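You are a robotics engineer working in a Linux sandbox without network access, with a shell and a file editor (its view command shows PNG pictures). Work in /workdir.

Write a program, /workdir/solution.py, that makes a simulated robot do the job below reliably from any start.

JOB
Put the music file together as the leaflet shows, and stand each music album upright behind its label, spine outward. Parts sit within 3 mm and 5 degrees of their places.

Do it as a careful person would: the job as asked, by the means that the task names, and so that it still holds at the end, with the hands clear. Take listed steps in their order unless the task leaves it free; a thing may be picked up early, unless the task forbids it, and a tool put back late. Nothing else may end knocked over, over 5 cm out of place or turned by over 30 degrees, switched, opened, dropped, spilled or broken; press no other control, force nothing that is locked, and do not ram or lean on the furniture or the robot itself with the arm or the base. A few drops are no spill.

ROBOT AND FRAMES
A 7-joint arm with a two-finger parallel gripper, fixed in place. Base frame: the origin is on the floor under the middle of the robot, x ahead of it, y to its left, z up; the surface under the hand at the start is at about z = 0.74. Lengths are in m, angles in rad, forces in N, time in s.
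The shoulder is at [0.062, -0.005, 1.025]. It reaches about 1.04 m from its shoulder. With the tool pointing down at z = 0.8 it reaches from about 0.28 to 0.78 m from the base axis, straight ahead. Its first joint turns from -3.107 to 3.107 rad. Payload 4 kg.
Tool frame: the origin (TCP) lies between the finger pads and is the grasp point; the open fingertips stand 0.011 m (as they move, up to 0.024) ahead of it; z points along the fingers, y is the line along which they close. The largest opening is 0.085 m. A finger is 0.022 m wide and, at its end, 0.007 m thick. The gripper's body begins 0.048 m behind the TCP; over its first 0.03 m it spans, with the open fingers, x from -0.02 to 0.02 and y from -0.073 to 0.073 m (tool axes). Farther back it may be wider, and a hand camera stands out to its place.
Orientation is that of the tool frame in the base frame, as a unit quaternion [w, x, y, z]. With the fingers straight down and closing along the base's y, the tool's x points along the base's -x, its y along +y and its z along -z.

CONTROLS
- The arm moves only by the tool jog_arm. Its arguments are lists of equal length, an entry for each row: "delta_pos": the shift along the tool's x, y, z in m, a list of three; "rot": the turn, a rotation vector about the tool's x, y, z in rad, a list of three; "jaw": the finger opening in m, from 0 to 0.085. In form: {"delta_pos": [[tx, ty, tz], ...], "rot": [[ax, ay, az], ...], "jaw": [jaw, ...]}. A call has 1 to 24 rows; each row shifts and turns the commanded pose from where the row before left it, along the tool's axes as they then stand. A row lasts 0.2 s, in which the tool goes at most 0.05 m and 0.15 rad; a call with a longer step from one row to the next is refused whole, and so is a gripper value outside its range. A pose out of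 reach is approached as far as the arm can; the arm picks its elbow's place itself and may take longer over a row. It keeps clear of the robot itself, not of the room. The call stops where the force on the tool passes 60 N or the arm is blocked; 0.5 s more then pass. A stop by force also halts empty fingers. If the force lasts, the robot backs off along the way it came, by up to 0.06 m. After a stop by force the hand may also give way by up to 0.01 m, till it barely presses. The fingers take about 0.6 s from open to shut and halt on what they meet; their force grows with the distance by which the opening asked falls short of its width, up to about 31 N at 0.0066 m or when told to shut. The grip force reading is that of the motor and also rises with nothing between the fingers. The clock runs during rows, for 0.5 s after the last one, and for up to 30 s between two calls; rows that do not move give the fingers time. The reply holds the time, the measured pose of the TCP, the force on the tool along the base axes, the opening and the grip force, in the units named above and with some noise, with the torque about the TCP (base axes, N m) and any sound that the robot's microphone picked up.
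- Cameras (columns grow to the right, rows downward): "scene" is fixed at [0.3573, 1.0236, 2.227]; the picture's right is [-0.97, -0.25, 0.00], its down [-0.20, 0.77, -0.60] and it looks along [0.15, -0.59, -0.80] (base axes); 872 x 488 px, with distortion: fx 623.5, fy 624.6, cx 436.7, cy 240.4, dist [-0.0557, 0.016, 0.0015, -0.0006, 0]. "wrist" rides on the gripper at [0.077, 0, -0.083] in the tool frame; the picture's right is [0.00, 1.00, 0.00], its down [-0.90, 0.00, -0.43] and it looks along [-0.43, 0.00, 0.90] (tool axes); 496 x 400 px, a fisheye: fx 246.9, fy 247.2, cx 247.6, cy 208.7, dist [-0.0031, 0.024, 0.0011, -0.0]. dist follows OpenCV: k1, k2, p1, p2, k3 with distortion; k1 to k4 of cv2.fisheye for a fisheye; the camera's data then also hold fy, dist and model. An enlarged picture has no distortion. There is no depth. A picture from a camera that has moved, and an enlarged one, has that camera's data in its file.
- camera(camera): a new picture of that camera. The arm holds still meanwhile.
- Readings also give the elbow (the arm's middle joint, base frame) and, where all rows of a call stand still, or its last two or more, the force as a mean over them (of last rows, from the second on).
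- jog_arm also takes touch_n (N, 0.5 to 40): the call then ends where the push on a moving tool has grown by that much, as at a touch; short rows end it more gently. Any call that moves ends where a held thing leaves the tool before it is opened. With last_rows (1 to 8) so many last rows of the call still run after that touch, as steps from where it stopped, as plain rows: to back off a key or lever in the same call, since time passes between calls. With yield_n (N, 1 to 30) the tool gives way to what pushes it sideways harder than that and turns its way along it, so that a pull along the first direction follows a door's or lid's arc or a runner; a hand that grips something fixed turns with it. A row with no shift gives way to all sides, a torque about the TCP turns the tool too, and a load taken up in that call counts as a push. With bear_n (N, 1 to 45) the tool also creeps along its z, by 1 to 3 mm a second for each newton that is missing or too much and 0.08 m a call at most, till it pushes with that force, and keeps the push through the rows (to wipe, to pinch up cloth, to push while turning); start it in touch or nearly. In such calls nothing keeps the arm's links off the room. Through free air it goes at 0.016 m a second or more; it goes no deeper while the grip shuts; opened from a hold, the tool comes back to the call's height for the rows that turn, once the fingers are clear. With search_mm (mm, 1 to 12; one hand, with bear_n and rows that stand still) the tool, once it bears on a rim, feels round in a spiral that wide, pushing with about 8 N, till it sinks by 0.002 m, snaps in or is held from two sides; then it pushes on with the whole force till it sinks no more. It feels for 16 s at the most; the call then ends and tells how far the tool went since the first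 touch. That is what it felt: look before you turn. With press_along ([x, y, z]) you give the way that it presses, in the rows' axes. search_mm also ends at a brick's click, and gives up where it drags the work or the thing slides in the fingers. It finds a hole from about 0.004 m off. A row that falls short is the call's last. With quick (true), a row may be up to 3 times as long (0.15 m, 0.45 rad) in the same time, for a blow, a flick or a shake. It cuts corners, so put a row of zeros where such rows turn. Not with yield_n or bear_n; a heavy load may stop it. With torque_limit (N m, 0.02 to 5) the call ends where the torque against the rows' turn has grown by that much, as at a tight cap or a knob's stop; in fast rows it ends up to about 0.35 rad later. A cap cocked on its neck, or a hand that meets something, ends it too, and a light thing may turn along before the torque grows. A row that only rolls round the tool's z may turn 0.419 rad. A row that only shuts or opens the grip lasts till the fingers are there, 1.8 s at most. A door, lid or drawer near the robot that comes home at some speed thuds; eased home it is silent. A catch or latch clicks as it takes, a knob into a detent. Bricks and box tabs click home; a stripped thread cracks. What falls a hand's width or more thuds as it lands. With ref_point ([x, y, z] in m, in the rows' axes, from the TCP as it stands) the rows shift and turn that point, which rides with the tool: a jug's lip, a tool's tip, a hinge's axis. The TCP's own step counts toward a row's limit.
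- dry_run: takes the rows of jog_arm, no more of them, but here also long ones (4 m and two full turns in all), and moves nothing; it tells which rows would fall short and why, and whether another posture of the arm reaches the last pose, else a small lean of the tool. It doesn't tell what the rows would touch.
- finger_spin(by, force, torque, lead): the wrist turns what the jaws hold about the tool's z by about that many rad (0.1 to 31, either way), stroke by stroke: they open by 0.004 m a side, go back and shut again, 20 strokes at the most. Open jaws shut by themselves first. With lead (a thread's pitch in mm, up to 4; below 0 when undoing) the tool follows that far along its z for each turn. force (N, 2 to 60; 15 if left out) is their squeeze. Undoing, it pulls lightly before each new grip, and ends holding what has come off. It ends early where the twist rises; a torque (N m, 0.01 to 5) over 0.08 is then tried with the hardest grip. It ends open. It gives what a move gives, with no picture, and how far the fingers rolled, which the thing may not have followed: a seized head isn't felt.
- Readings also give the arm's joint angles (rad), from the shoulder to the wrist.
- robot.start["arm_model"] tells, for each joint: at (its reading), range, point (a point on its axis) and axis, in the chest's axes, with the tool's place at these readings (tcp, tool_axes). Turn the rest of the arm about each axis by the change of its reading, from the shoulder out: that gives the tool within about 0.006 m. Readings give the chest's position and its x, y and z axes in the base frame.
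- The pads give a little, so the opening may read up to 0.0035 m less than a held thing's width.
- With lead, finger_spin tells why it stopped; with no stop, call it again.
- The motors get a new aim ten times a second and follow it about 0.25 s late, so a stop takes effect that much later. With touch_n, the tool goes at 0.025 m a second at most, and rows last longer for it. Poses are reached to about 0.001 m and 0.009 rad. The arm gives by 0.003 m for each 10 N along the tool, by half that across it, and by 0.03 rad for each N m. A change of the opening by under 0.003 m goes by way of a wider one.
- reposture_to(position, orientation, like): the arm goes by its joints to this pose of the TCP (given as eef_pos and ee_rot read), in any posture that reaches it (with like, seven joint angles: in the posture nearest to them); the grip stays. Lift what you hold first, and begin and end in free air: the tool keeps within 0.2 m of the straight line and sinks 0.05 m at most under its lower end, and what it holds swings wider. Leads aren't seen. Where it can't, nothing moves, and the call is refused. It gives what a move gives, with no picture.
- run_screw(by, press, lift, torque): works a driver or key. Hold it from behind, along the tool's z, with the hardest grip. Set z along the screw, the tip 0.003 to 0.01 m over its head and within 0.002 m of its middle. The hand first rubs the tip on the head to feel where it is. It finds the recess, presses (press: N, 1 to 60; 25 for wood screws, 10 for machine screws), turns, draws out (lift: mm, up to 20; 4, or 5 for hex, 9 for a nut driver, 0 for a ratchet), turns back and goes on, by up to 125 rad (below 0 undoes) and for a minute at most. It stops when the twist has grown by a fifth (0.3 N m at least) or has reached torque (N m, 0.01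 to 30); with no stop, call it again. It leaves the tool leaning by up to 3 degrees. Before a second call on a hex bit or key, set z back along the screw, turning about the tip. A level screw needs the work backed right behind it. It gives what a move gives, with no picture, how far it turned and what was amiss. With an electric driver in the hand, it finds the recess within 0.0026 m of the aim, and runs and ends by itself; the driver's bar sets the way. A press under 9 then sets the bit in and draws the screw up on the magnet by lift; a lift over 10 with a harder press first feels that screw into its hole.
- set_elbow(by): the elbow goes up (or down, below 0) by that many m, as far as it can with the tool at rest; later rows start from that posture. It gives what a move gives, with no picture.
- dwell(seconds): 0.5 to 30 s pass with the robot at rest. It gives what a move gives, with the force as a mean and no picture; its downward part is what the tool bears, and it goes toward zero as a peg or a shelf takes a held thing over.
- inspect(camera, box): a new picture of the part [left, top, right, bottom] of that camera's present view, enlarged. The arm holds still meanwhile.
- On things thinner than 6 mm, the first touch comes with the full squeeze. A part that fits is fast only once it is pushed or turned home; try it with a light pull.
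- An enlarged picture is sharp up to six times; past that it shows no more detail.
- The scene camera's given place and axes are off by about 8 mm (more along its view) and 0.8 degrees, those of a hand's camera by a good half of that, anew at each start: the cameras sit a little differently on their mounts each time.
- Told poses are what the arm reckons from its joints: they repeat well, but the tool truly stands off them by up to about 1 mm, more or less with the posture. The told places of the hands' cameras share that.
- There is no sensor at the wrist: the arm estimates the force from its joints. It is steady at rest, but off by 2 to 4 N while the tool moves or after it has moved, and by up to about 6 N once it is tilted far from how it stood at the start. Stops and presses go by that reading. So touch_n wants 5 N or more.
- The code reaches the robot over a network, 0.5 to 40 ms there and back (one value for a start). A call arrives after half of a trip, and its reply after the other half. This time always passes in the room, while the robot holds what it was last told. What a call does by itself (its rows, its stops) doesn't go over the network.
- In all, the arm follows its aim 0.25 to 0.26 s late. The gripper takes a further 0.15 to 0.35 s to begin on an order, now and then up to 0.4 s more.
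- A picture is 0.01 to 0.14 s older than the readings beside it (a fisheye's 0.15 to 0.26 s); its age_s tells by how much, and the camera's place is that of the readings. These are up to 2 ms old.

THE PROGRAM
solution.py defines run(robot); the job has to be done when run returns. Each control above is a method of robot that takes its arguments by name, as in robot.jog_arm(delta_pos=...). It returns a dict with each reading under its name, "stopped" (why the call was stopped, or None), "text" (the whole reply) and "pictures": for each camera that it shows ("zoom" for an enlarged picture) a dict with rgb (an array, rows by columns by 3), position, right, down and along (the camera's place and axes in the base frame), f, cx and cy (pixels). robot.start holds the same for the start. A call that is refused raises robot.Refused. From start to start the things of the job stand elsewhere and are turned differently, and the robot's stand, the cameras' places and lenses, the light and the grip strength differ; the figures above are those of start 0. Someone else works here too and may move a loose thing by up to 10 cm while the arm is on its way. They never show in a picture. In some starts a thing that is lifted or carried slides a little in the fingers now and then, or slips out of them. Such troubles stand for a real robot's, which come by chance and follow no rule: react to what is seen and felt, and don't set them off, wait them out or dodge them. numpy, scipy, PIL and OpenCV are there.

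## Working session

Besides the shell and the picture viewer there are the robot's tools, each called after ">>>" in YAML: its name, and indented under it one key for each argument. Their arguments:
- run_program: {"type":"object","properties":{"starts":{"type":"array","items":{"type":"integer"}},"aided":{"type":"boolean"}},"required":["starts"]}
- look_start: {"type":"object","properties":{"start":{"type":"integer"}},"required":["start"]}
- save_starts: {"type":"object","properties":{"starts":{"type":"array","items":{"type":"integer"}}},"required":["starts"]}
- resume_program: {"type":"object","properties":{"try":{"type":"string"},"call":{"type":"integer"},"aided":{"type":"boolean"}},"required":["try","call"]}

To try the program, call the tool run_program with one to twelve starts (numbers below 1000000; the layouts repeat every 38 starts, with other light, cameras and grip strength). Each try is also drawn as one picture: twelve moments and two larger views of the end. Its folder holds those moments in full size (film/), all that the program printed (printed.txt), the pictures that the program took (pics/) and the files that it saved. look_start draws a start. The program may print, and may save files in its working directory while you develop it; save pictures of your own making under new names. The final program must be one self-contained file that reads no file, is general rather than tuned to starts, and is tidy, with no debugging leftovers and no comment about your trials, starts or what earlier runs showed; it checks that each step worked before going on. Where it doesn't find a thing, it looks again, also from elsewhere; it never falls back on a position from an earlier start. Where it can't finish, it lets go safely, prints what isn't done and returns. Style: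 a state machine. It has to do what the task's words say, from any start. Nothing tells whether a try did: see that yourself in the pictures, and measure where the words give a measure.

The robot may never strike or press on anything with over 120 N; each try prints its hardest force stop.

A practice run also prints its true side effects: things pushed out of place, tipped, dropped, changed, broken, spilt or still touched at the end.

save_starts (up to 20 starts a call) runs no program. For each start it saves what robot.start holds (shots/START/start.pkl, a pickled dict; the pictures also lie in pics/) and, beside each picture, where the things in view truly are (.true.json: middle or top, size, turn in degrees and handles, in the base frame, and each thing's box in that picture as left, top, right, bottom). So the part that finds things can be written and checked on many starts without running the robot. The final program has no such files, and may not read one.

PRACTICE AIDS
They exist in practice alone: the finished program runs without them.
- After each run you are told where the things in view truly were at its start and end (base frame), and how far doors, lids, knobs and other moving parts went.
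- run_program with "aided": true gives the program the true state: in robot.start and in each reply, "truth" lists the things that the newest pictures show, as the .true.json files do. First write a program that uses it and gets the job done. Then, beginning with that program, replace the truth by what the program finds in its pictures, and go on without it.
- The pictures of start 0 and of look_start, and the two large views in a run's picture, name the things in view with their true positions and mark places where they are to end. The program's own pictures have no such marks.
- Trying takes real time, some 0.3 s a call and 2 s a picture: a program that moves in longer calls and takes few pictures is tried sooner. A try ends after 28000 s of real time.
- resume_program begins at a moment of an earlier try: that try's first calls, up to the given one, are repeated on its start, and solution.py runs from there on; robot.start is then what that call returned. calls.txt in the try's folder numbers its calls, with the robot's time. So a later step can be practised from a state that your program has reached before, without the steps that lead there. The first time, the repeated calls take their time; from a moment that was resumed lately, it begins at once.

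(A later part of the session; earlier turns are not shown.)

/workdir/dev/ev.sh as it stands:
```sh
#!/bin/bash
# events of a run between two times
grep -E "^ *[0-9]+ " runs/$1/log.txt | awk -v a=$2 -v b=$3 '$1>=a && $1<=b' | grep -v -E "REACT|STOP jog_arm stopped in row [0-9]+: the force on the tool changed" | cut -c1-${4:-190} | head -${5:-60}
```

>>> run_program:
  starts: [112,113,114,115,116,117,118,119,120,121,122,145]

```text
start 112: the program ran to its end; ended at 1134 s after 769 calls; force stops 0; side effects: none; picture: runs/041_start112/film.png
truly, at the start (base frame, m): mirror panel middle [0.635, 0.388, 0.833], turned 0.0 degrees; file divider middle [0.635, 0.348, 0.815], turned -90.0 degrees; file divider middle [0.635, 0.308, 0.815], turned -90.0 degrees; file divider middle [0.635, 0.268, 0.815], turned -90.0 degrees; file divider middle [0.635, 0.228, 0.815], turned -90.0 degrees; file label middle [0.47, 0.262, 0.784], turned -90.0 degrees; music album middle [0.605, -0.215, 0.827], turned -90.0 degrees; file label middle [0.47, 0.406, 0.784], turned -90.0 degrees; music album middle [0.605, -0.307, 0.827], turned -90.0 degrees; file label middle [0.47, 0.214, 0.784], turned -90.0 degrees; music album middle [0.605, -0.169, 0.827], turned -90.0 degrees; file label middle [0.47, 0.358, 0.784], turned -90.0 degrees; music album middle [0.605, -0.261, 0.827], turned -90.0 degrees; file label middle [0.47, 0.31, 0.784], turned -90.0 degrees; music album middle [0.605, -0.123, 0.827], turned -90.0 degrees; label strip middle [0.47, 0.31, 0.757], turned 0.0 degrees
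truly, at the end (base frame, m): mirror panel middle [0.707, 0.05, 0.839], turned 90.0 degrees; file divider middle [0.626, 0.098, 0.821], turned -90.0 degrees; file divider middle [0.626, 0.002, 0.821], turned -90.0 degrees; file divider middle [0.625, 0.067, 0.821], turned -90.0 degrees; file divider middle [0.626, 0.034, 0.821], turned -90.0 degrees; file label middle [0.539, 0.114, 0.826], turned -90.0 degrees; music album middle [0.624, 0.115, 0.864], turned -90.0 degrees; file label middle [0.539, 0.082, 0.826], turned -91.0 degrees; music album middle [0.625, 0.081, 0.864], turned -90.0 degrees; file label middle [0.54, 0.05, 0.826], turned -90.0 degrees; music album middle [0.627, 0.05, 0.864], turned -90.0 degrees; file label middle [0.539, 0.018, 0.826], turned -90.0 degrees; music album middle [0.625, 0.017, 0.864], turned -90.0 degrees; file label middle [0.539, -0.014, 0.826], turned -90.0 degrees; music album middle [0.626, -0.013, 0.864], turned -90.0 degrees; music file middle [0.624, 0.05, 0.818], turned -90.0 degrees
1131 The music file is complete.

start 113: the program ran to its end; ended at 1225 s after 816 calls; force stops 0; side effects: none; picture: runs/041_start113/film.png
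truly, at the start (base frame, m): mirror panel middle [0.685, 0.388, 0.833], turned 0.0 degrees; file divider middle [0.685, 0.348, 0.815], turned -90.0 degrees; file divider middle [0.685, 0.308, 0.815], turned -90.0 degrees; file divider middle [0.685, 0.268, 0.815], turned -90.0 degrees; file divider middle [0.685, 0.228, 0.815], turned -90.0 degrees; file label middle [0.52, 0.262, 0.784], turned -90.0 degrees; music album middle [0.655, -0.215, 0.827], turned -90.0 degrees; file label middle [0.52, 0.406, 0.784], turned -90.0 degrees; music album middle [0.655, -0.307, 0.827], turned -90.0 degrees; file label middle [0.52, 0.214, 0.784], turned -90.0 degrees; music album middle [0.655, -0.169, 0.827], turned -90.0 degrees; file label middle [0.52, 0.358, 0.784], turned -90.0 degrees; music album middle [0.655, -0.261, 0.827], turned -90.0 degrees; file label middle [0.52, 0.31, 0.784], turned -90.0 degrees; music album middle [0.655, -0.123, 0.827], turned -90.0 degrees; music file middle [0.674, 0.05, 0.818], turned -90.0 degrees
truly, at the end (base frame, m): mirror panel middle [0.721, 0.05, 0.839], turned 90.0 degrees; file divider middle [0.639, 0.066, 0.821], turned -90.0 degrees; file divider middle [0.64, 0.002, 0.821], turned -90.0 degrees; file divider middle [0.64, 0.034, 0.821], turned -90.0 degrees; file divider middle [0.639, 0.098, 0.821], turned -90.0 degrees; file label middle [0.554, 0.113, 0.826], turned -90.0 degrees; music album middle [0.64, 0.115, 0.864], turned -90.0 degrees; file label middle [0.554, 0.082, 0.826], turned -90.0 degrees; music album middle [0.641, 0.082, 0.864], turned -90.0 degrees; file label middle [0.554, 0.05, 0.826], turned -90.0 degrees; music album middle [0.641, 0.05, 0.864], turned -89.0 degrees; file label middle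 [0.554, 0.017, 0.826], turned -90.0 degrees; music album middle [0.64, 0.018, 0.864], turned -90.0 degrees; file label middle [0.554, -0.015, 0.826], turned -90.0 degrees; music album middle [0.641, -0.014, 0.864], turned -90.0 degrees; music file middle [0.639, 0.05, 0.818], turned -90.0 degrees
632 grasp (yellow album): it has slid too far in the fingers
1161 carry (blue album): it has slid too far in the fingers
1221 The music file is complete.

start 114: the program ran to its end; ended at 1219 s after 821 calls; force stops 0; side effects: none; picture: runs/041_start114/film.png
truly, at the start (base frame, m): mirror panel middle [0.635, 0.338, 0.833], turned 0.0 degrees; file divider middle [0.635, 0.298, 0.815], turned -90.0 degrees; file divider middle [0.635, 0.258, 0.815], turned -90.0 degrees; file divider middle [0.635, 0.218, 0.815], turned -90.0 degrees; file divider middle [0.635, 0.178, 0.815], turned -90.0 degrees; file label middle [0.47, 0.212, 0.784], turned -90.0 degrees; music album middle [0.605, -0.265, 0.827], turned -90.0 degrees; file label middle [0.47, 0.356, 0.784], turned -90.0 degrees; music album middle [0.605, -0.357, 0.827], turned -90.0 degrees; file label middle [0.47, 0.164, 0.784], turned -90.0 degrees; music album middle [0.605, -0.219, 0.827], turned -90.0 degrees; file label middle [0.47, 0.308, 0.784], turned -90.0 degrees; music album middle [0.605, -0.311, 0.827], turned -90.0 degrees; file label middle [0.47, 0.26, 0.784], turned -90.0 degrees; music album middle [0.605, -0.173, 0.827], turned -90.0 degrees; label strip middle [0.47, 0.26, 0.757], turned 0.0 degrees
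truly, at the end (base frame, m): mirror panel middle [0.707, 0.0, 0.839], turned 90.0 degrees; file divider middle [0.626, 0.048, 0.821], turned -90.0 degrees; file divider middle [0.626, -0.048, 0.821], turned -90.0 degrees; file divider middle [0.627, 0.016, 0.821], turned -90.0 degrees; file divider middle [0.626, -0.016, 0.821], turned -90.0 degrees; file label middle [0.539, 0.064, 0.826], turned -90.0 degrees; music album middle [0.625, 0.064, 0.864], turned -90.0 degrees; file label middle [0.539, 0.032, 0.826], turned -90.0 degrees; music album middle [0.626, 0.033, 0.864], turned -90.0 degrees; file label middle [0.539, 0.0, 0.826], turned -90.0 degrees; music album middle [0.625, -0.001, 0.864], turned -90.0 degrees; file label middle [0.539, -0.032, 0.826], turned -89.0 degrees; music album middle [0.625, -0.033, 0.864], turned -90.0 degrees; file label middle [0.539, -0.065, 0.826], turned -90.0 degrees; music album middle [0.626, -0.064, 0.864], turned -90.0 degrees; music file middle [0.624, 0.0, 0.818], turned -90.0 degrees
1216 The music file is complete.

start 115: the program ran to its end; ended at 1506 s after 926 calls; force stops 0; side effects: none; picture: runs/041_start115/film.png
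truly, at the start (base frame, m): mirror panel middle [0.635, 0.288, 0.833], turned 0.0 degrees; file divider middle [0.635, 0.248, 0.815], turned -90.0 degrees; file divider middle [0.635, 0.208, 0.815], turned -90.0 degrees; file divider middle [0.635, 0.168, 0.815], turned -90.0 degrees; file divider middle [0.635, 0.128, 0.815], turned -90.0 degrees; file label middle [0.47, 0.162, 0.784], turned -90.0 degrees; music album middle [0.605, -0.315, 0.827], turned -90.0 degrees; file label middle [0.47, 0.306, 0.784], turned -90.0 degrees; music album middle [0.605, -0.407, 0.827], turned -90.0 degrees; file label middle [0.47, 0.114, 0.784], turned -90.0 degrees; music album middle [0.605, -0.269, 0.827], turned -90.0 degrees; file label middle [0.47, 0.258, 0.784], turned -90.0 degrees; music album middle [0.605, -0.361, 0.827], turned -90.0 degrees; file label middle [0.47, 0.21, 0.784], turned -90.0 degrees; music album middle [0.605, -0.223, 0.827], turned -90.0 degrees; label strip middle [0.47, 0.21, 0.757], turned 0.0 degrees
truly, at the end (base frame, m): mirror panel middle [0.707, -0.05, 0.839], turned -90.0 degrees; file divider middle [0.624, -0.066, 0.821], turned -90.0 degrees; file divider middle [0.625, -0.099, 0.821], turned -90.0 degrees; file divider middle [0.626, -0.034, 0.821], turned -90.0 degrees; file divider middle [0.626, -0.002, 0.821], turned -90.0 degrees; file label middle [0.539, 0.014, 0.826], turned -90.0 degrees; music album middle [0.627, 0.013, 0.864], turned -90.0 degrees; file label middle [0.539, -0.018, 0.826], turned -90.0 degrees; music album middle [0.625, -0.019, 0.864], turned -90.0 degrees; file label middle [0.539, -0.05, 0.826], turned -90.0 degrees; music album middle [0.626, -0.05, 0.864], turned -91.0 degrees; file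 label middle [0.539, -0.082, 0.826], turned -90.0 degrees; music album middle [0.625, -0.083, 0.864], turned -91.0 degrees; file label middle [0.539, -0.114, 0.826], turned -90.0 degrees; music album middle [0.625, -0.116, 0.864], turned -90.0 degrees; music file middle [0.624, -0.05, 0.818], turned -90.0 degrees
482 carry (blue label): the part left the fingers
490 locate (blue label): it is not where it was
649 carry (blue label): the part left the fingers
658 locate (blue label): it is not where it was
1503 The music file is complete.

start 116: the program ran to its end; ended at 1138 s after 769 calls; force stops 0; side effects: none; picture: runs/041_start116/film.png
truly, at the start (base frame, m): mirror panel middle [0.585, 0.388, 0.833], turned 0.0 degrees; file divider middle [0.585, 0.349, 0.815], turned -90.0 degrees; file divider middle [0.585, 0.309, 0.815], turned -90.0 degrees; file divider middle [0.585, 0.269, 0.815], turned -90.0 degrees; file divider middle [0.585, 0.229, 0.815], turned -90.0 degrees; file label middle [0.42, 0.262, 0.784], turned -90.0 degrees; music album middle [0.555, -0.215, 0.827], turned -90.0 degrees; file label middle [0.42, 0.406, 0.784], turned -90.0 degrees; music album middle [0.555, -0.307, 0.827], turned -90.0 degrees; file label middle [0.42, 0.214, 0.784], turned -90.0 degrees; music album middle [0.555, -0.169, 0.827], turned -90.0 degrees; file label middle [0.42, 0.358, 0.784], turned -90.0 degrees; music album middle [0.555, -0.261, 0.827], turned -90.0 degrees; file label middle [0.42, 0.31, 0.784], turned -90.0 degrees; music album middle [0.555, -0.123, 0.827], turned -90.0 degrees; book block middle [0.555, -0.215, 0.772], turned -90.0 degrees
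truly, at the end (base frame, m): mirror panel middle [0.657, 0.051, 0.839], turned 90.0 degrees; file divider middle [0.575, 0.099, 0.821], turned -90.0 degrees; file divider middle [0.576, 0.003, 0.821], turned -90.0 degrees; file divider middle [0.575, 0.067, 0.821], turned -90.0 degrees; file divider middle [0.575, 0.035, 0.821], turned -90.0 degrees; file label middle [0.489, 0.115, 0.826], turned -90.0 degrees; music album middle [0.576, 0.114, 0.864], turned -90.0 degrees; file label middle [0.489, 0.082, 0.826], turned -90.0 degrees; music album middle [0.575, 0.082, 0.864], turned -90.0 degrees; file label middle [0.489, 0.05, 0.826], turned -89.0 degrees; music album middle [0.575, 0.05, 0.864], turned -90.0 degrees; file label middle [0.489, 0.018, 0.826], turned -90.0 degrees; music album middle [0.575, 0.019, 0.864], turned -90.0 degrees; file label middle [0.49, -0.013, 0.826], turned -90.0 degrees; music album middle [0.576, -0.013, 0.864], turned -90.0 degrees; music file middle [0.574, 0.05, 0.818], turned -90.0 degrees
1134 The music file is complete.

start 117: the program ran to its end; ended at 1153 s after 769 calls; force stops 0; side effects: none; picture: runs/041_start117/film.png
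truly, at the start (base frame, m): mirror panel middle [0.585, 0.438, 0.833], turned 0.0 degrees; file divider middle [0.585, 0.398, 0.815], turned -90.0 degrees; file divider middle [0.585, 0.358, 0.815], turned -90.0 degrees; file divider middle [0.585, 0.318, 0.815], turned -90.0 degrees; file divider middle [0.585, 0.278, 0.815], turned -90.0 degrees; file label middle [0.42, 0.312, 0.784], turned -90.0 degrees; music album middle [0.555, -0.165, 0.827], turned -90.0 degrees; file label middle [0.42, 0.456, 0.784], turned -90.0 degrees; music album middle [0.555, -0.257, 0.827], turned -90.0 degrees; file label middle [0.42, 0.264, 0.784], turned -90.0 degrees; music album middle [0.555, -0.119, 0.827], turned -90.0 degrees; file label middle [0.42, 0.408, 0.784], turned -90.0 degrees; music album middle [0.555, -0.211, 0.827], turned -90.0 degrees; file label middle [0.42, 0.36, 0.784], turned -90.0 degrees; music album middle [0.555, -0.073, 0.827], turned -90.0 degrees; book block middle [0.555, -0.165, 0.772], turned -90.0 degrees
truly, at the end (base frame, m): mirror panel middle [0.657, 0.1, 0.839], turned 90.0 degrees; file divider middle [0.574, 0.148, 0.821], turned -90.0 degrees; file divider middle [0.575, 0.053, 0.821], turned -90.0 degrees; file divider middle [0.575, 0.116, 0.821], turned -90.0 degrees; file divider middle [0.574, 0.085, 0.821], turned -90.0 degrees; file label middle [0.489, 0.164, 0.826], turned -90.0 degrees; music album middle [0.575, 0.164, 0.864], turned -90.0 degrees; file label middle [0.488, 0.132, 0.826], turned -90.0 degrees; music album middle [0.576, 0.132, 0.864], turned -90.0 degrees; file label middle [0.489, 0.1, 0.826], turned -90.0 degrees; music album middle [0.575, 0.101, 0.864], turned -90.0 degrees; file label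 middle [0.489, 0.068, 0.826], turned -90.0 degrees; music album middle [0.577, 0.068, 0.864], turned -90.0 degrees; file label middle [0.489, 0.036, 0.826], turned -90.0 degrees; music album middle [0.575, 0.036, 0.864], turned -90.0 degrees; music file middle [0.574, 0.1, 0.818], turned -90.0 degrees
1149 The music file is complete.

start 118: the program ran to its end; ended at 1188 s after 797 calls; force stops 0; side effects: none; picture: runs/041_start118/film.png
truly, at the start (base frame, m): mirror panel middle [0.685, 0.288, 0.833], turned 0.0 degrees; file divider middle [0.685, 0.248, 0.815], turned -90.0 degrees; file divider middle [0.685, 0.208, 0.815], turned -90.0 degrees; file divider middle [0.685, 0.168, 0.815], turned -90.0 degrees; file divider middle [0.685, 0.128, 0.815], turned -90.0 degrees; file label middle [0.52, 0.162, 0.784], turned -90.0 degrees; music album middle [0.655, -0.315, 0.827], turned -90.0 degrees; file label middle [0.52, 0.306, 0.784], turned -90.0 degrees; music album middle [0.655, -0.407, 0.827], turned -90.0 degrees; file label middle [0.52, 0.114, 0.784], turned -90.0 degrees; music album middle [0.655, -0.269, 0.827], turned -90.0 degrees; file label middle [0.52, 0.258, 0.784], turned -90.0 degrees; music album middle [0.655, -0.361, 0.827], turned -90.0 degrees; file label middle [0.52, 0.21, 0.784], turned -90.0 degrees; music album middle [0.655, -0.223, 0.827], turned -90.0 degrees; music file middle [0.674, -0.05, 0.818], turned -90.0 degrees
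truly, at the end (base frame, m): mirror panel middle [0.721, -0.051, 0.839], turned -90.0 degrees; file divider middle [0.64, -0.003, 0.821], turned -90.0 degrees; file divider middle [0.64, -0.098, 0.821], turned -90.0 degrees; file divider middle [0.64, -0.035, 0.821], turned -90.0 degrees; file divider middle [0.64, -0.066, 0.821], turned -90.0 degrees; file label middle [0.554, 0.013, 0.826], turned -90.0 degrees; music album middle [0.64, 0.012, 0.864], turned -90.0 degrees; file label middle [0.554, -0.019, 0.826], turned -89.0 degrees; music album middle [0.64, -0.018, 0.864], turned -90.0 degrees; file label middle [0.554, -0.05, 0.826], turned -90.0 degrees; music album middle [0.641, -0.051, 0.864], turned -90.0 degrees; file label middle [0.554, -0.082, 0.826], turned -90.0 degrees; music album middle [0.641, -0.084, 0.864], turned -90.0 degrees; file label middle [0.554, -0.114, 0.826], turned -90.0 degrees; music album middle [0.641, -0.114, 0.864], turned -90.0 degrees; music file middle [0.639, -0.051, 0.818], turned -90.0 degrees
199 grasp (pink divider): it has slid too far in the fingers
1185 The music file is complete.

start 119: the program ran to its end; ended at 1130 s after 771 calls; force stops 0; side effects: none; picture: runs/041_start119/film.png
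truly, at the start (base frame, m): mirror panel middle [0.585, 0.238, 0.833], turned 0.0 degrees; file divider middle [0.585, 0.198, 0.815], turned -90.0 degrees; file divider middle [0.585, 0.158, 0.815], turned -90.0 degrees; file divider middle [0.585, 0.118, 0.815], turned -90.0 degrees; file divider middle [0.585, 0.078, 0.815], turned -90.0 degrees; file label middle [0.42, 0.112, 0.784], turned -90.0 degrees; music album middle [0.555, -0.365, 0.827], turned -90.0 degrees; file label middle [0.42, 0.256, 0.784], turned -90.0 degrees; music album middle [0.555, -0.457, 0.827], turned -90.0 degrees; file label middle [0.42, 0.064, 0.784], turned -90.0 degrees; music album middle [0.555, -0.319, 0.827], turned -90.0 degrees; file label middle [0.42, 0.208, 0.784], turned -90.0 degrees; music album middle [0.555, -0.411, 0.827], turned -90.0 degrees; file label middle [0.42, 0.16, 0.784], turned -90.0 degrees; music album middle [0.555, -0.273, 0.827], turned -90.0 degrees; label strip middle [0.42, 0.16, 0.757], turned 0.0 degrees
truly, at the end (base frame, m): mirror panel middle [0.657, -0.1, 0.839], turned -90.0 degrees; file divider middle [0.576, -0.052, 0.821], turned -90.0 degrees; file divider middle [0.576, -0.116, 0.821], turned -90.0 degrees; file divider middle [0.575, -0.084, 0.821], turned -90.0 degrees; file divider middle [0.574, -0.149, 0.821], turned -90.0 degrees; file label middle [0.489, -0.036, 0.826], turned -90.0 degrees; music album middle [0.575, -0.037, 0.864], turned -90.0 degrees; file label middle [0.489, -0.068, 0.826], turned -90.0 degrees; music album middle [0.576, -0.068, 0.864], turned -90.0 degrees; file label middle [0.489, -0.1, 0.826], turned -90.0 degrees; music album middle [0.576, -0.101, 0.864], turned -90.0 degrees;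 file label middle [0.489, -0.133, 0.826], turned -90.0 degrees; music album middle [0.576, -0.132, 0.864], turned -90.0 degrees; file label middle [0.489, -0.164, 0.826], turned -89.0 degrees; music album middle [0.575, -0.165, 0.864], turned -90.0 degrees; music file middle [0.574, -0.1, 0.818], turned -90.0 degrees
1126 The music file is complete.

start 120: the program ran to its end; ended at 1151 s after 773 calls; force stops 0; side effects: none; picture: runs/041_start120/film.png
truly, at the start (base frame, m): mirror panel middle [0.635, 0.388, 0.833], turned 0.0 degrees; file divider middle [0.635, 0.348, 0.815], turned -90.0 degrees; file divider middle [0.635, 0.308, 0.815], turned -90.0 degrees; file divider middle [0.635, 0.268, 0.815], turned -90.0 degrees; file divider middle [0.635, 0.228, 0.815], turned -90.0 degrees; file label middle [0.47, 0.262, 0.784], turned -90.0 degrees; music album middle [0.605, -0.215, 0.827], turned -90.0 degrees; file label middle [0.47, 0.406, 0.784], turned -90.0 degrees; music album middle [0.605, -0.307, 0.827], turned -90.0 degrees; file label middle [0.47, 0.214, 0.784], turned -90.0 degrees; music album middle [0.605, -0.169, 0.827], turned -90.0 degrees; file label middle [0.47, 0.358, 0.784], turned -90.0 degrees; music album middle [0.605, -0.261, 0.827], turned -90.0 degrees; file label middle [0.47, 0.31, 0.784], turned -90.0 degrees; music album middle [0.605, -0.123, 0.827], turned -90.0 degrees; book block middle [0.605, -0.215, 0.772], turned -90.0 degrees
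truly, at the end (base frame, m): mirror panel middle [0.707, 0.051, 0.839], turned 90.0 degrees; file divider middle [0.625, 0.099, 0.821], turned -90.0 degrees; file divider middle [0.626, 0.003, 0.821], turned -90.0 degrees; file divider middle [0.626, 0.035, 0.821], turned -90.0 degrees; file divider middle [0.626, 0.067, 0.821], turned -90.0 degrees; file label middle [0.539, 0.114, 0.826], turned -90.0 degrees; music album middle [0.626, 0.114, 0.864], turned -90.0 degrees; file label middle [0.539, 0.081, 0.826], turned -89.0 degrees; music album middle [0.626, 0.083, 0.864], turned -90.0 degrees; file label middle [0.539, 0.05, 0.826], turned -90.0 degrees; music album middle [0.625, 0.049, 0.864], turned -90.0 degrees; file label middle [0.54, 0.017, 0.826], turned -90.0 degrees; music album middle [0.626, 0.017, 0.864], turned -90.0 degrees; file label middle [0.54, -0.014, 0.826], turned -90.0 degrees; music album middle [0.627, -0.014, 0.864], turned -90.0 degrees; music file middle [0.624, 0.05, 0.818], turned -90.0 degrees
1147 The music file is complete.

start 121: the program ran to its end; ended at 1212 s after 806 calls; force stops 0; side effects: none; picture: runs/041_start121/film.png
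truly, at the start (base frame, m): mirror panel middle [0.685, 0.388, 0.833], turned 0.0 degrees; file divider middle [0.685, 0.348, 0.815], turned -90.0 degrees; file divider middle [0.685, 0.308, 0.815], turned -90.0 degrees; file divider middle [0.685, 0.268, 0.815], turned -90.0 degrees; file divider middle [0.685, 0.228, 0.815], turned -90.0 degrees; file label middle [0.52, 0.262, 0.784], turned -90.0 degrees; music album middle [0.655, -0.215, 0.827], turned -90.0 degrees; file label middle [0.52, 0.406, 0.784], turned -90.0 degrees; music album middle [0.655, -0.307, 0.827], turned -90.0 degrees; file label middle [0.52, 0.214, 0.784], turned -90.0 degrees; music album middle [0.655, -0.169, 0.827], turned -90.0 degrees; file label middle [0.52, 0.358, 0.784], turned -90.0 degrees; music album middle [0.655, -0.261, 0.827], turned -90.0 degrees; file label middle [0.52, 0.31, 0.784], turned -90.0 degrees; music album middle [0.655, -0.123, 0.827], turned -90.0 degrees; music file middle [0.674, 0.05, 0.818], turned -90.0 degrees
truly, at the end (base frame, m): mirror panel middle [0.723, 0.05, 0.839], turned 90.0 degrees; file divider middle [0.641, 0.066, 0.821], turned -90.0 degrees; file divider middle [0.642, 0.002, 0.821], turned -90.0 degrees; file divider middle [0.642, 0.098, 0.821], turned -90.0 degrees; file divider middle [0.643, 0.034, 0.821], turned -90.0 degrees; file label middle [0.555, 0.114, 0.826], turned -90.0 degrees; music album middle [0.642, 0.114, 0.864], turned -90.0 degrees; file label middle [0.555, 0.082, 0.826], turned -90.0 degrees; music album middle [0.641, 0.081, 0.864], turned -90.0 degrees; file label middle [0.556, 0.05, 0.826], turned -90.0 degrees; music album middle [0.642, 0.049, 0.864], turned -90.0 degrees; file label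 middle [0.556, 0.018, 0.826], turned -90.0 degrees; music album middle [0.643, 0.018, 0.864], turned -90.0 degrees; file label middle [0.555, -0.015, 0.826], turned -90.0 degrees; music album middle [0.643, -0.014, 0.864], turned -90.0 degrees; music file middle [0.641, 0.05, 0.818], turned -90.0 degrees
716 insert (yellow album): it does not go all the way down
1210 The music file is complete.

start 122: the program ran to its end; ended at 1154 s after 769 calls; force stops 0; side effects: none; picture: runs/041_start122/film.png
truly, at the start (base frame, m): mirror panel middle [0.585, 0.338, 0.833], turned 0.0 degrees; file divider middle [0.585, 0.298, 0.815], turned -90.0 degrees; file divider middle [0.585, 0.258, 0.815], turned -90.0 degrees; file divider middle [0.585, 0.218, 0.815], turned -90.0 degrees; file divider middle [0.585, 0.178, 0.815], turned -90.0 degrees; file label middle [0.42, 0.212, 0.784], turned -90.0 degrees; music album middle [0.555, -0.265, 0.827], turned -90.0 degrees; file label middle [0.42, 0.356, 0.784], turned -90.0 degrees; music album middle [0.555, -0.357, 0.827], turned -90.0 degrees; file label middle [0.42, 0.164, 0.784], turned -90.0 degrees; music album middle [0.555, -0.219, 0.827], turned -90.0 degrees; file label middle [0.42, 0.308, 0.784], turned -90.0 degrees; music album middle [0.555, -0.311, 0.827], turned -90.0 degrees; file label middle [0.42, 0.26, 0.784], turned -90.0 degrees; music album middle [0.555, -0.173, 0.827], turned -90.0 degrees; music file middle [0.574, 0.0, 0.818], turned -90.0 degrees
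truly, at the end (base frame, m): mirror panel middle [0.657, 0.001, 0.839], turned 90.0 degrees; file divider middle [0.574, 0.049, 0.821], turned -90.0 degrees; file divider middle [0.576, -0.048, 0.821], turned -89.0 degrees; file divider middle [0.575, 0.017, 0.821], turned -90.0 degrees; file divider middle [0.575, -0.015, 0.821], turned -90.0 degrees; file label middle [0.489, 0.064, 0.826], turned -90.0 degrees; music album middle [0.576, 0.063, 0.864], turned -90.0 degrees; file label middle [0.489, 0.032, 0.826], turned -89.0 degrees; music album middle [0.576, 0.033, 0.864], turned -89.0 degrees; file label middle [0.49, -0.001, 0.826], turned -90.0 degrees; music album middle [0.576, 0.0, 0.864], turned -90.0 degrees; file label middle [0.49, -0.032, 0.826], turned -90.0 degrees; music album middle [0.575, -0.031, 0.864], turned -90.0 degrees; file label middle [0.49, -0.064, 0.826], turned -90.0 degrees; music album middle [0.577, -0.064, 0.864], turned -90.0 degrees; music file middle [0.574, 0.0, 0.818], turned -90.0 degrees
1150 The music file is complete.

start 145: the program ran to its end; ended at 1407 s after 911 calls; force stops 0; side effects: none; picture: runs/041_start145/film.png
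truly, at the start (base frame, m): mirror panel middle [0.635, 0.438, 0.833], turned 0.0 degrees; file divider middle [0.635, 0.398, 0.815], turned -90.0 degrees; file divider middle [0.635, 0.358, 0.815], turned -90.0 degrees; file divider middle [0.635, 0.318, 0.815], turned -90.0 degrees; file divider middle [0.635, 0.278, 0.815], turned -90.0 degrees; file label middle [0.47, 0.312, 0.784], turned -90.0 degrees; music album middle [0.605, -0.165, 0.827], turned -90.0 degrees; file label middle [0.47, 0.456, 0.784], turned -90.0 degrees; music album middle [0.605, -0.257, 0.827], turned -90.0 degrees; file label middle [0.47, 0.264, 0.784], turned -90.0 degrees; music album middle [0.605, -0.119, 0.827], turned -90.0 degrees; file label middle [0.47, 0.408, 0.784], turned -90.0 degrees; music album middle [0.605, -0.211, 0.827], turned -90.0 degrees; file label middle [0.47, 0.36, 0.784], turned -90.0 degrees; music album middle [0.605, -0.073, 0.827], turned -90.0 degrees; music file middle [0.624, 0.1, 0.818], turned -90.0 degrees
truly, at the end (base frame, m): mirror panel middle [0.707, 0.101, 0.839], turned 90.0 degrees; file divider middle [0.627, 0.148, 0.821], turned -90.0 degrees; file divider middle [0.627, 0.052, 0.821], turned -90.0 degrees; file divider middle [0.626, 0.116, 0.821], turned -90.0 degrees; file divider middle [0.627, 0.084, 0.821], turned -90.0 degrees; file label middle [0.539, 0.164, 0.826], turned -90.0 degrees; music album middle [0.627, 0.165, 0.864], turned -90.0 degrees; file label middle [0.54, 0.132, 0.826], turned -90.0 degrees; music album middle [0.626, 0.131, 0.864], turned -90.0 degrees; file label middle [0.54, 0.1, 0.826], turned -90.0 degrees; music album middle [0.626, 0.099, 0.864], turned -90.0 degrees; file label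 middle [0.54, 0.068, 0.826], turned -90.0 degrees; music album middle [0.626, 0.068, 0.864], turned -90.0 degrees; file label middle [0.54, 0.036, 0.826], turned -91.0 degrees; music album middle [0.627, 0.036, 0.864], turned -90.0 degrees; music file middle [0.624, 0.1, 0.818], turned -90.0 degrees
181 carry (pink divider): the part left the fingers
405 carry (pink divider): the part left the fingers
1348 carry (blue album): it has slid too far in the fingers
1403 The music file is complete.
```

View /workdir/runs/041_start145/film.png

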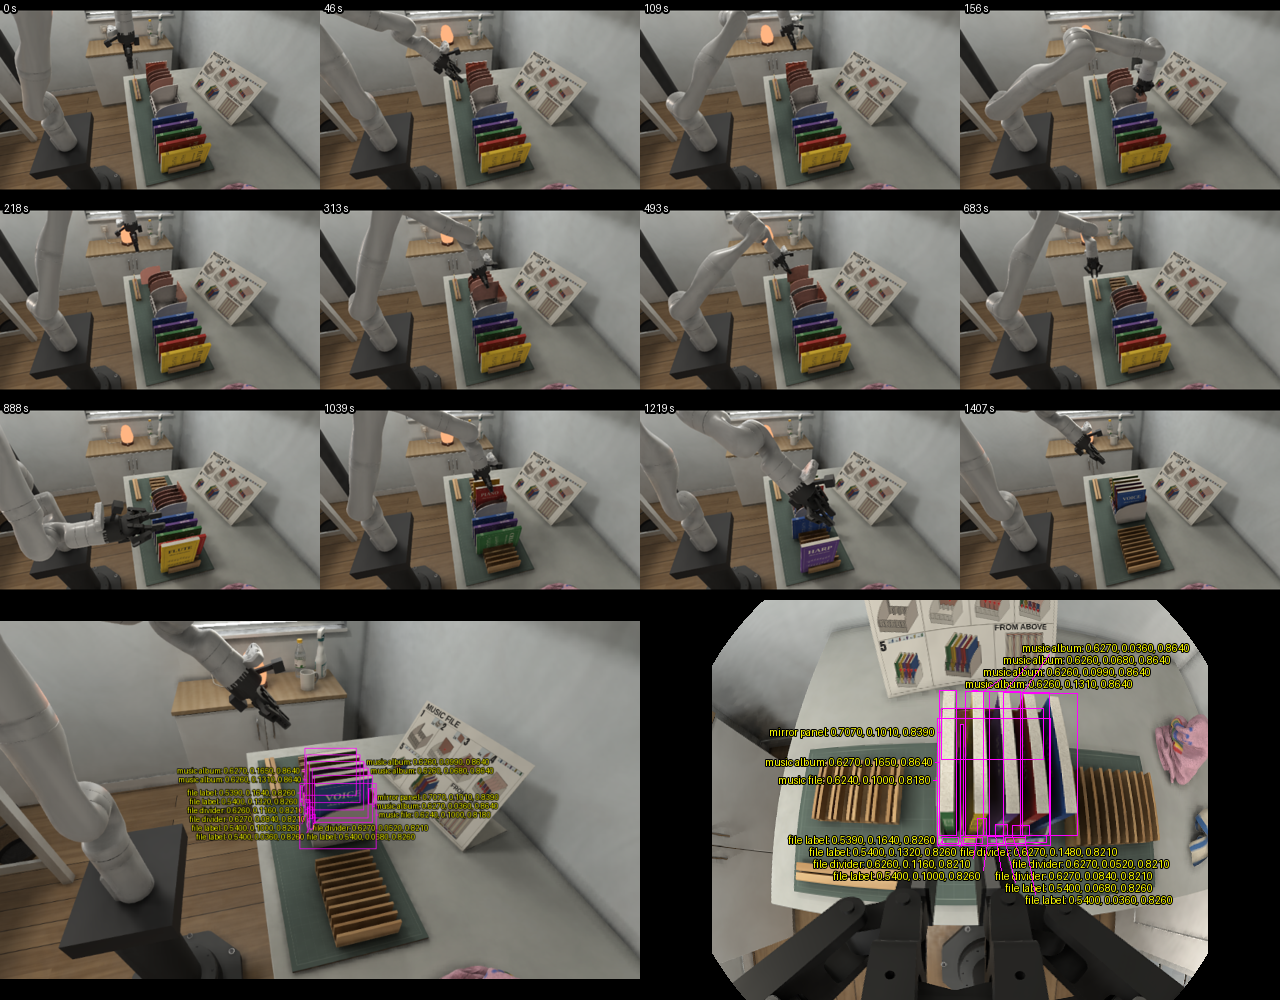

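```bash
cd /workdir; dev/ev.sh 041_start121 680 760 170 60; echo; dev/ev.sh 041_start115 470 800 170 110
```

```text
  685 LOCATE yellow album [-0.5  0.4 -0.   1.2 -0.   1.2  0. ] 
  688    measure v121 scan 0.86 fit [1.0] [ 624.4 -308.6  753.     0.1] 
  690    measure v122 scan 0.59 fit [0.97] [ 624.6 -308.7  753.     0.1] 
  690 GRASP yellow album [-0.6  0.6 -0.   1.2 -0.2  1.   0.7] 
  696    sag v123 [-0.67, 0.64]
  696    hold v123 scan None fit [0.85] grip [  0.3   0.1 200.6] 
  696 CARRY yellow album [-0.6  0.6 -0.   1.2 -0.2  1.1  0.7] 
  704    file v124 scan 0.37 fit [0.68, 0.68] [640.2  49.4 747.2   0.1] 
  704    sag v125 [0.8, 0.46]
  704    hold v125 scan None fit [1.0] grip [  0.3   0.1 201.4] 
  704 INSERT yellow album [ 0.1  0.2 -0.1  1.3  0.1  1.4 -0.2] 
  716    lower 4.7 F [ 0.9  0.  -2.2]
  716    sag v126 [-0.8, 0.42]
  716    hold v126 scan None fit [0.67] grip [  0.3   0.6 200.6] 
  716 PRINT insert (yellow album): it does not go all the way down
  716 PUT_BACK yellow album [ 0.1  0.5 -0.1  1.5  0.1  0.8 -0.3] 
  724    sag v127 [4.8, 0.59]
  724    hold v127 scan None fit [0.75] grip [  0.4   0.1 205.4] 
  733 WITHDRAW yellow album [-0.6  0.7 -0.1  1.3 -0.2  0.9  0.7] 
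  735 LOCATE yellow album [-0.6  0.6 -0.1  1.1 -0.2  1.1  0.6] 
  738    measure v128 scan 0.88 fit [1.0] [ 627.5 -308.4  753.    -0.1] 
  740    measure v129 scan 0.59 fit [0.97] [ 627.6 -308.7  753.    -0.1] 
  740 GRASP yellow album [-0.6  0.6 -0.   1.2 -0.2  1.1  0.7] 
  746    sag v130 [0.0, 0.61]
  746    hold v130 scan None fit [1.0] grip [  0.4   0.1 200.7] 
  746 CARRY yellow album [-0.6  0.6 -0.   1.2 -0.2  1.1  0.7] 
  754    file v131 scan None fit [0.77] [639.3  48.9 747.5   0.1] 
  754    sag v132 [0.0, 0.46]
  754    hold v132 scan None fit [1.0] grip [  0.4   0.1 200.7] 
  754 INSERT yellow album [ 0.1  0.2 -0.1  1.3  0.1  1.4 -0.2] 

  470    measure v89 scan 0.83 fit [1.0] [469.2 210.2 752.5  90. ] 
  472    measure v90 scan 0.46 fit [1.0] [469.  210.  752.5  89.4] 
  472 GRASP blue label [ 0.5  0.6 -0.   1.7  0.   0.8  1.1] 
  477    sag v91 [-1.02, 0.67]
  477    hold v91 scan None fit [0.33] grip [-0.1 -0.  57.2] 
  477 CARRY blue label [ 0.4  0.6 -0.   1.8  0.   0.8  1.1] 
  482    SOUND heard: thud
  482    STOP jog_arm stopped in row 12: the held thing left the tool F [-0.1, 2.5, 0.1]
  482 PRINT carry (blue label): the part left the fingers
  482 WITHDRAW blue label [-0.2  0.5  0.   1.7 -0.   1.   1.8] 
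  485 LOCATE blue label [-0.2  0.4  0.   1.6 -0.   1.1  1.8] 
  490 PRINT locate (blue label): it is not where it was
  490 SEARCH_LABEL blue label [ 0.3  0.4 -0.   1.8  0.   1.   1.2] 
  498    rack v93 scan 0.88 fit [1.0] [ 10.1 259.7   0.    0. ]
  532    spot v96 [503.8   2.8 758.2] 0.96
  575    outline v99 [514.7   2.3 772.5] 0.2
  575    fallen top [0.56, -0.01, 0.83] tilt 34 x [-0.01, -1.0, 0.0] 
  575 PICK_UP_LABEL blue label [-0.2  0.3  0.1  1.9 -0.1  0.8 -2.8] 
  575    plan STAND_FALLEN 24.0 tip [-0.   5.1 34.8] z [0.41, -0.01, -0.91] x [0.91, -0.01, 0.41]
  594    grip 0 -> 24.0 [-0.2 -1.   0.4]
  596    picked 24.0 [ 0.   0.5  0.   2.3  0.  -0.1 -0.1]
  596 STAND_FALLEN blue label [ 0.   0.5  0.   2.3  0.  -0.1 -0.1] 
  606    place [-154.8  355.2    6.3] [ 1.2  0.7  0.   2.2  1.8  1.  -2.9]
  616    feel 27 1.5 0.4 -0.3 0.1 0.2 0.7 1.0 0.5
  619    lower 1.5 F [-1.8  0.   1.4]
  621    grip 34.0 -> 33.9 [-0.4 -0.6 -0.5]
  621 WITHDRAW blue label [ 1.   1.  -0.3  2.2  2.   1.2 -3. ] 
  621    grip 33.9 -> 33.9 [-0.3 -0.8 -1.5]
  624 LOCATE blue label [ 1.   0.7 -0.4  2.3  1.7  1.2 -2.9] 
  637    measure v100 scan 0.84 fit [1.0] [465.4 307.1 752.5  89.8] 
  639    measure v101 scan 0.5 fit [1.0] [465.4 307.  752.5  90.6] 
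  639 GRASP blue label [ 0.6  0.7 -0.   1.6  0.   0.9  0.9] 
  644    sag v102 [-0.82, 0.65]
  644    hold v102 scan None fit [0.42] grip [-0.3 -0.  58. ] 
  644 CARRY blue label [ 0.6  0.7 -0.   1.6  0.   0.9  0.9] 
  649    SOUND heard: thud
  649    STOP jog_arm stopped in row 15: the held thing left the tool F [1.1, 0.9, -0.6]
  649 PRINT carry (blue label): the part left the fingers
  649 WITHDRAW blue label [-0.2  0.5  0.   1.7 -0.   1.   1.8] 
  652 LOCATE blue label [-0.2  0.4  0.   1.6 -0.   1.1  1.8] 
  658 PRINT locate (blue label): it is not where it was
  658 SEARCH_LABEL blue label [ 0.5  0.5 -0.   1.6  0.   1.   1. ] 
  687    spot v106 [519.6 -49.2 768.2] 0.96
  732    outline v109 [519.6 -46.4 775.2] 0.17
  732    fallen top [0.41, 0.0, 0.91] tilt 24 x [0.01, -1.0, -0.0] 
  732 PICK_UP_LABEL blue label [-0.3  0.3  0.1  1.8 -0.1  0.9 -2.7] 
  732    plan STAND_FALLEN 24.0 tip [-0.   2.6 28.7] z [0.41, 0.0, -0.91] x [0.91, 0.01, 0.41]
  751    grip 0 -> 24.0 [ 0.7 -1.5  1.4]
  753    picked 24.0 [-0.3  0.6 -0.2  2.3 -0.1 -0.1  0.3]
  753 STAND_FALLEN blue label [-0.3  0.6 -0.2  2.3 -0.1 -0.1  0.3] 
  763    place [-154.8  356.1    6.3] [ 1.1  0.6  0.   2.2  1.8  0.7 -2.7]
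  771    hold v109 scan None fit None grip [ -0.2 -14.4  42.6] 
  773    hold v109 scan None fit None grip [ -0.2 -14.4  42.6] 
  776    hold v109 scan None fit None grip [ -0.2 -14.4  42.6] 
  780    hold v109 scan None fit None grip [ -0.2 -14.4  42.6] 
  784    hold v109 scan None fit None grip [ -0.2 -14.4  42.6] 
  787    feel 27 -0.3 0.6 -0.6 1.8 2.8 6.6 BEAR@12 3.8 BEAR@12 5.2 BEAR@12 7.3 BEAR@12 3.5 8.2 BEAR@9 8.2 BEAR@9
  795    hold v109 scan None fit None grip [ -0.2 -14.4  42.6] 
  797    hold v109 scan None fit None grip [ -0.2 -14.4  42.6] 
```

```bash
cd /workdir; dev/ev.sh 041_start115 786 860 170 30; echo; dev/ev.sh 041_start145 170 300 170 50;  echo; dev/ev.sh 041_start145 400 500 170 30
```

```text
  787    feel 27 -0.3 0.6 -0.6 1.8 2.8 6.6 BEAR@12 3.8 BEAR@12 5.2 BEAR@12 7.3 BEAR@12 3.5 8.2 BEAR@9 8.2 BEAR@9
  795    hold v109 scan None fit None grip [ -0.2 -14.4  42.6] 
  797    hold v109 scan None fit None grip [ -0.2 -14.4  42.6] 
  801    hold v109 scan None fit None grip [ -0.2 -14.4  42.6] 
  805    hold v109 scan None fit None grip [ -0.2 -14.4  42.6] 
  808    hold v109 scan None fit None grip [ -0.2 -14.4  42.6] 
  812    feel 27 -0.4 0.0 0.3 0.7 2.2 4.0 BEAR@12 4.0 BEAR@12 2.8 8.0 BEAR@9 8.8 BEAR@9 7.0 BEAR@9 9.6 BEAR@9
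  820    hold v109 scan None fit None grip [ -0.2 -14.4  42.6] 
  823    hold v109 scan None fit None grip [ -0.2 -14.4  42.6] 
  826    hold v109 scan None fit None grip [ -0.2 -14.4  42.6] 
  830    feel 27 0.1 -0.5 1.7 0.4 0.9 2.0 6.7 BEAR@9 10.1 BEAR@9 9.5 BEAR@9 -1.1 0.1
  834    lower -0.5 F [-0.9 -1.6  1.2]
  836    grip 34.0 -> 33.9 [-1.1 -1.6  0.3]
  836 WITHDRAW blue label [ 1.1  0.8 -0.   2.2  2.   0.8 -3. ] 
  836    grip 33.9 -> 33.9 [-0.9 -1.7  0.3]
  839 LOCATE blue label [ 1.1  0.5 -0.1  2.2  1.6  0.8 -2.6] 
  851    measure v110 scan 0.83 fit [1.0] [471.2 307.3 752.5  90.6] 
  853    measure v111 scan 0.51 fit [1.0] [471.2 307.5 752.5  89.9] 
  853 GRASP blue label [ 0.6  0.7 -0.   1.5  0.   0.9  0.9] 
  858    sag v112 [-0.6, 0.65]
  858    hold v112 scan None fit [0.67] grip [-0.1 -0.  57.1] 
  858 CARRY blue label [ 0.6  0.7 -0.   1.6  0.   0.9  0.9] 

  170    measure v31 scan 0.69 fit [0.94] [634.6 399.7 752.    0.1] 
  171    measure v32 scan 0.61 fit [1.0] [635.3 399.5 752.    0.1] 
  171 GRASP pink divider [ 0.7  0.9  0.   1.   0.2  1.  -0.8] 
  175    sag v33 [4.4, 0.4]
  177    sag v34 [-0.27, 0.48]
  177    hold v34 scan None fit [0.91] grip [  6.9  -0.2 111.8] 
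  178 CARRY pink divider [ 0.8  0.8  0.1  1.1  0.2  1.  -0.9] 
  181    SOUND heard: thud
  181 PRINT carry (pink divider): the part left the fingers
  181 WITHDRAW pink divider [ 0.8  0.8  0.   0.8  0.2  1.3 -0.8] 
  182 SEARCH_BOARD pink divider [ 0.8  0.8  0.   0.8  0.2  1.3 -0.8] 
  222    board v42 [-29.  347.7  54.6] rot [-38.4  -0.1  -1.4] tilt 38  cover 0.421 PICK_UP_BOARD
  222 PICK_UP_BOARD pink divider [ 1.   0.9 -0.   0.4  0.1  1.8  2.1] v42 scan None fit [0.7, 0.63, 0.5, 0.43, 0.71, 0.56, 0.72, 0.69, 0.55, 0.32, 0.7, 0.53, 0.23, 0.3, 0
  222    plan 16 tip [  2.8  -0.  101.1] askew 0 z [0.7, -0.45, -0.55] x [0.71, 0.43, 0.56] lean 45
  254    grip 0 -> 4.0 [-0.2  0.  -1.1]
  258    picked 4.0 [ 1.1  1.2  0.   0.7  1.   1.5 -1.1]
  258 STAND_FALLEN pink divider [ 1.1  1.2  0.   0.7  1.   1.5 -1.1] 
  266    place [ 14.  298.7   6.2] [ 1.   0.7  0.2  1.5  0.9  0.6 -1.5]
  272    grip 20 -> 20.0 [ 1.6 -0.1 -1.2]
  272 WITHDRAW pink divider [ 1.1  0.8  0.3  1.6  1.   0.4 -1.7] 
  273    grip 20.0 -> 20.0 [ 1.5 -0.2 -1.6]
  276 LOCATE pink divider [ 1.1  0.6  0.2  1.6  0.9  0.6 -1.6] 
  280    measure v43 scan 0.77 fit [1.0] [636.3 399.4 752.    0.1] 
  282    measure v44 scan 0.59 fit [0.98] [636.4 399.6 752.    0.2] 
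  282 GRASP pink divider [ 0.7  0.9  0.   1.   0.2  1.  -0.8] 
  286    sag v45 [1.4, 0.43]
  288    sag v46 [0.33, 0.49]
  288    hold v46 scan None fit [0.86] grip [  5.6  -0.1 112.4] 
  289 CARRY pink divider [ 0.8  0.8  0.   1.1  0.3  1.  -0.9] 
  295    file v47 scan None fit [0.87] [623.6 100.6 746.    0.3] 
  295    sag v48 [0.2, 0.23]
  295    hold v48 scan None fit [1.0] grip [  5.6  -0.2 112.6] 
  295 INSERT pink divider [ 0.3  0.4  0.   1.5  0.1  1.  -0.4] 
  297    file v49 scan None fit [0.83] [622.9 100.8 746.3   0.2] 
  297    sag v50 [-0.4, 0.5]
  297    hold v50 scan None fit [0.95] grip [  5.6  -0.1 112.2] 

  401    sag v66 [0.04, 0.39]
  401    hold v66 scan None fit [1.0] grip [  6.6  -0.1 112.2] 
  402 CARRY pink divider [ 0.7  0.7  0.1  1.4  0.2  0.8 -0.8] 
  405    SOUND heard: thud
  405 PRINT carry (pink divider): the part left the fingers
  405 WITHDRAW pink divider [ 0.7  0.6  0.   1.1  0.2  1.2 -0.7] 
  406 SEARCH_BOARD pink divider [ 0.7  0.6  0.   1.1  0.2  1.2 -0.7] 
  445    board v74 [-22.8 209.5  60.1] rot [34.2 -1.2 -1.9] tilt 34  cover 0.261 PICK_UP_BOARD
  445 PICK_UP_BOARD pink divider [0.8 0.6 0.  0.9 0.1 1.5 2.4] v74 scan None fit [0.39, 0.4, 0.64, 0.39, 0.39, 0.52, 0.38, 0.31, 0.4, 0.57, 0.36, 0.32, 0.44, 0.35, 0.42, 
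  445    plan 16 tip [-51.6  -0.   71.4] askew 0 z [0.52, 0.47, -0.71] x [0.85, -0.31, 0.42] lean 30
  475    grip 0 -> 4.0 [-0.3 -1.1 -0.1]
  479    picked 4.0 [ 0.6  0.5  0.2  2.2 -2.3  0.4  1.6]
  479 STAND_FALLEN pink divider [ 0.6  0.5  0.2  2.2 -2.3  0.4  1.6] 
  482    REFUSED reposture_to it found no way there; nothing moved
  482    REFUSED reposture_to it found no way there; nothing moved
  486    place [ 14.4 298.7   5.9] [ 0.4  0.9 -0.9  1.4 -1.9 -1.2  1.6]
```

```bash
cd /workdir; grep -h "feel 14[23]" runs/041_start*/log.txt | cut -c1-150; echo; grep -h BEAR runs/041_start*/log.txt | cut -c1-170; echo; grep -h -E "REFUSED|SHORT|POSTURE|BUG" runs/041_start*/log.txt | cut -c1-150 | sort | uniq -c | sort -rn | head -20
```

```text
  136    feel 142 -0.9 -1.9 -0.9 -1.8 -1.1 -0.1 0.1
  146    feel 143 -0.4 0.2 0.2 -2.7 -0.6 -0.8 -0.9 -1.2
  151    feel 142 0.9 0.0 -0.8 -1.7 -0.2 0.0 1.1
  160    feel 143 0.1 -0.4 -1.2 -1.3 -0.3 -2.2 -2.0 -0.3
  136    feel 142 -0.9 0.1 -0.1 -0.6 -0.8 -0.3 -1.4
  146    feel 143 -1.3 -0.4 -0.6 -1.1 -0.5 0.6 -0.9 0.5
  134    feel 142 -0.7 -1.6 -1.2 -0.8 -0.1 -0.6 0.1
  143    feel 143 1.3 0.3 0.7 -0.3 -0.3 0.4 0.1 -0.1
  137    feel 142 -2.5 -2.9 -2.5 -1.6 -1.8 -1.5 -0.8
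  146    feel 143 -0.5 -0.9 -0.3 -1.0 -1.5 -1.2 -0.7 -1.2
  140    feel 142 -1.2 -1.6 -1.6 -1.6 -1.1 -1.3 -1.1
  150    feel 143 -0.8 -1.1 -1.2 -2.1 -1.2 -2.1 -1.9 -0.6
  151    feel 142 -0.2 -1.1 -0.5 -1.5 -1.1 1.1 0.3
  161    feel 143 -1.7 -2.1 -0.2 -1.0 -1.7 -0.8 -0.6 -0.3
  136    feel 142 -0.4 -1.0 -0.8 -0.9 -0.4 -1.0 -0.8
  145    feel 143 -1.6 -1.8 -0.9 -2.4 -1.1 -2.2 -0.6 -0.8
  142    feel 142 -3.5 -3.7 -3.5 -0.8 -1.1 -1.7 -0.4 BEAR@130 -1.0
  154    feel 143 -2.9 -3.6 -2.0 -2.1 -1.3 -0.5 0.2 BEAR@131 -1.1 -0.4
  152    feel 142 -2.6 -2.7 -1.3 -2.4 -2.3 -1.0 -1.9
  161    feel 143 -1.9 -1.7 -2.7 -2.4 -3.0 -2.8 -2.7 -2.5
  137    feel 142 -1.5 -1.3 -1.0 -1.0 -0.8 -1.2 -1.4
  147    feel 143 -0.9 0.2 -0.9 -1.3 -1.7 -1.1 -0.9 -1.8
  137    feel 142 -1.6 -2.2 -2.6 -1.8 -3.4 -2.5 -2.5
  146    feel 143 -3.1 -0.9 -2.9 -1.8 -1.8 -2.9 -2.4 -1.9

  787    feel 27 -0.3 0.6 -0.6 1.8 2.8 6.6 BEAR@12 3.8 BEAR@12 5.2 BEAR@12 7.3 BEAR@12 3.5 8.2 BEAR@9 8.2 BEAR@9
  812    feel 27 -0.4 0.0 0.3 0.7 2.2 4.0 BEAR@12 4.0 BEAR@12 2.8 8.0 BEAR@9 8.8 BEAR@9 7.0 BEAR@9 9.6 BEAR@9
  830    feel 27 0.1 -0.5 1.7 0.4 0.9 2.0 6.7 BEAR@9 10.1 BEAR@9 9.5 BEAR@9 -1.1 0.1
  142    feel 142 -3.5 -3.7 -3.5 -0.8 -1.1 -1.7 -0.4 BEAR@130 -1.0
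  154    feel 143 -2.9 -3.6 -2.0 -2.1 -1.3 -0.5 0.2 BEAR@131 -1.1 -0.4

      2   482    REFUSED reposture_to it found no way there; nothing moved
      1   660    REFUSED reposture_to it found no way there; nothing moved
      1   657    REFUSED reposture_to it found no way there; nothing moved
```

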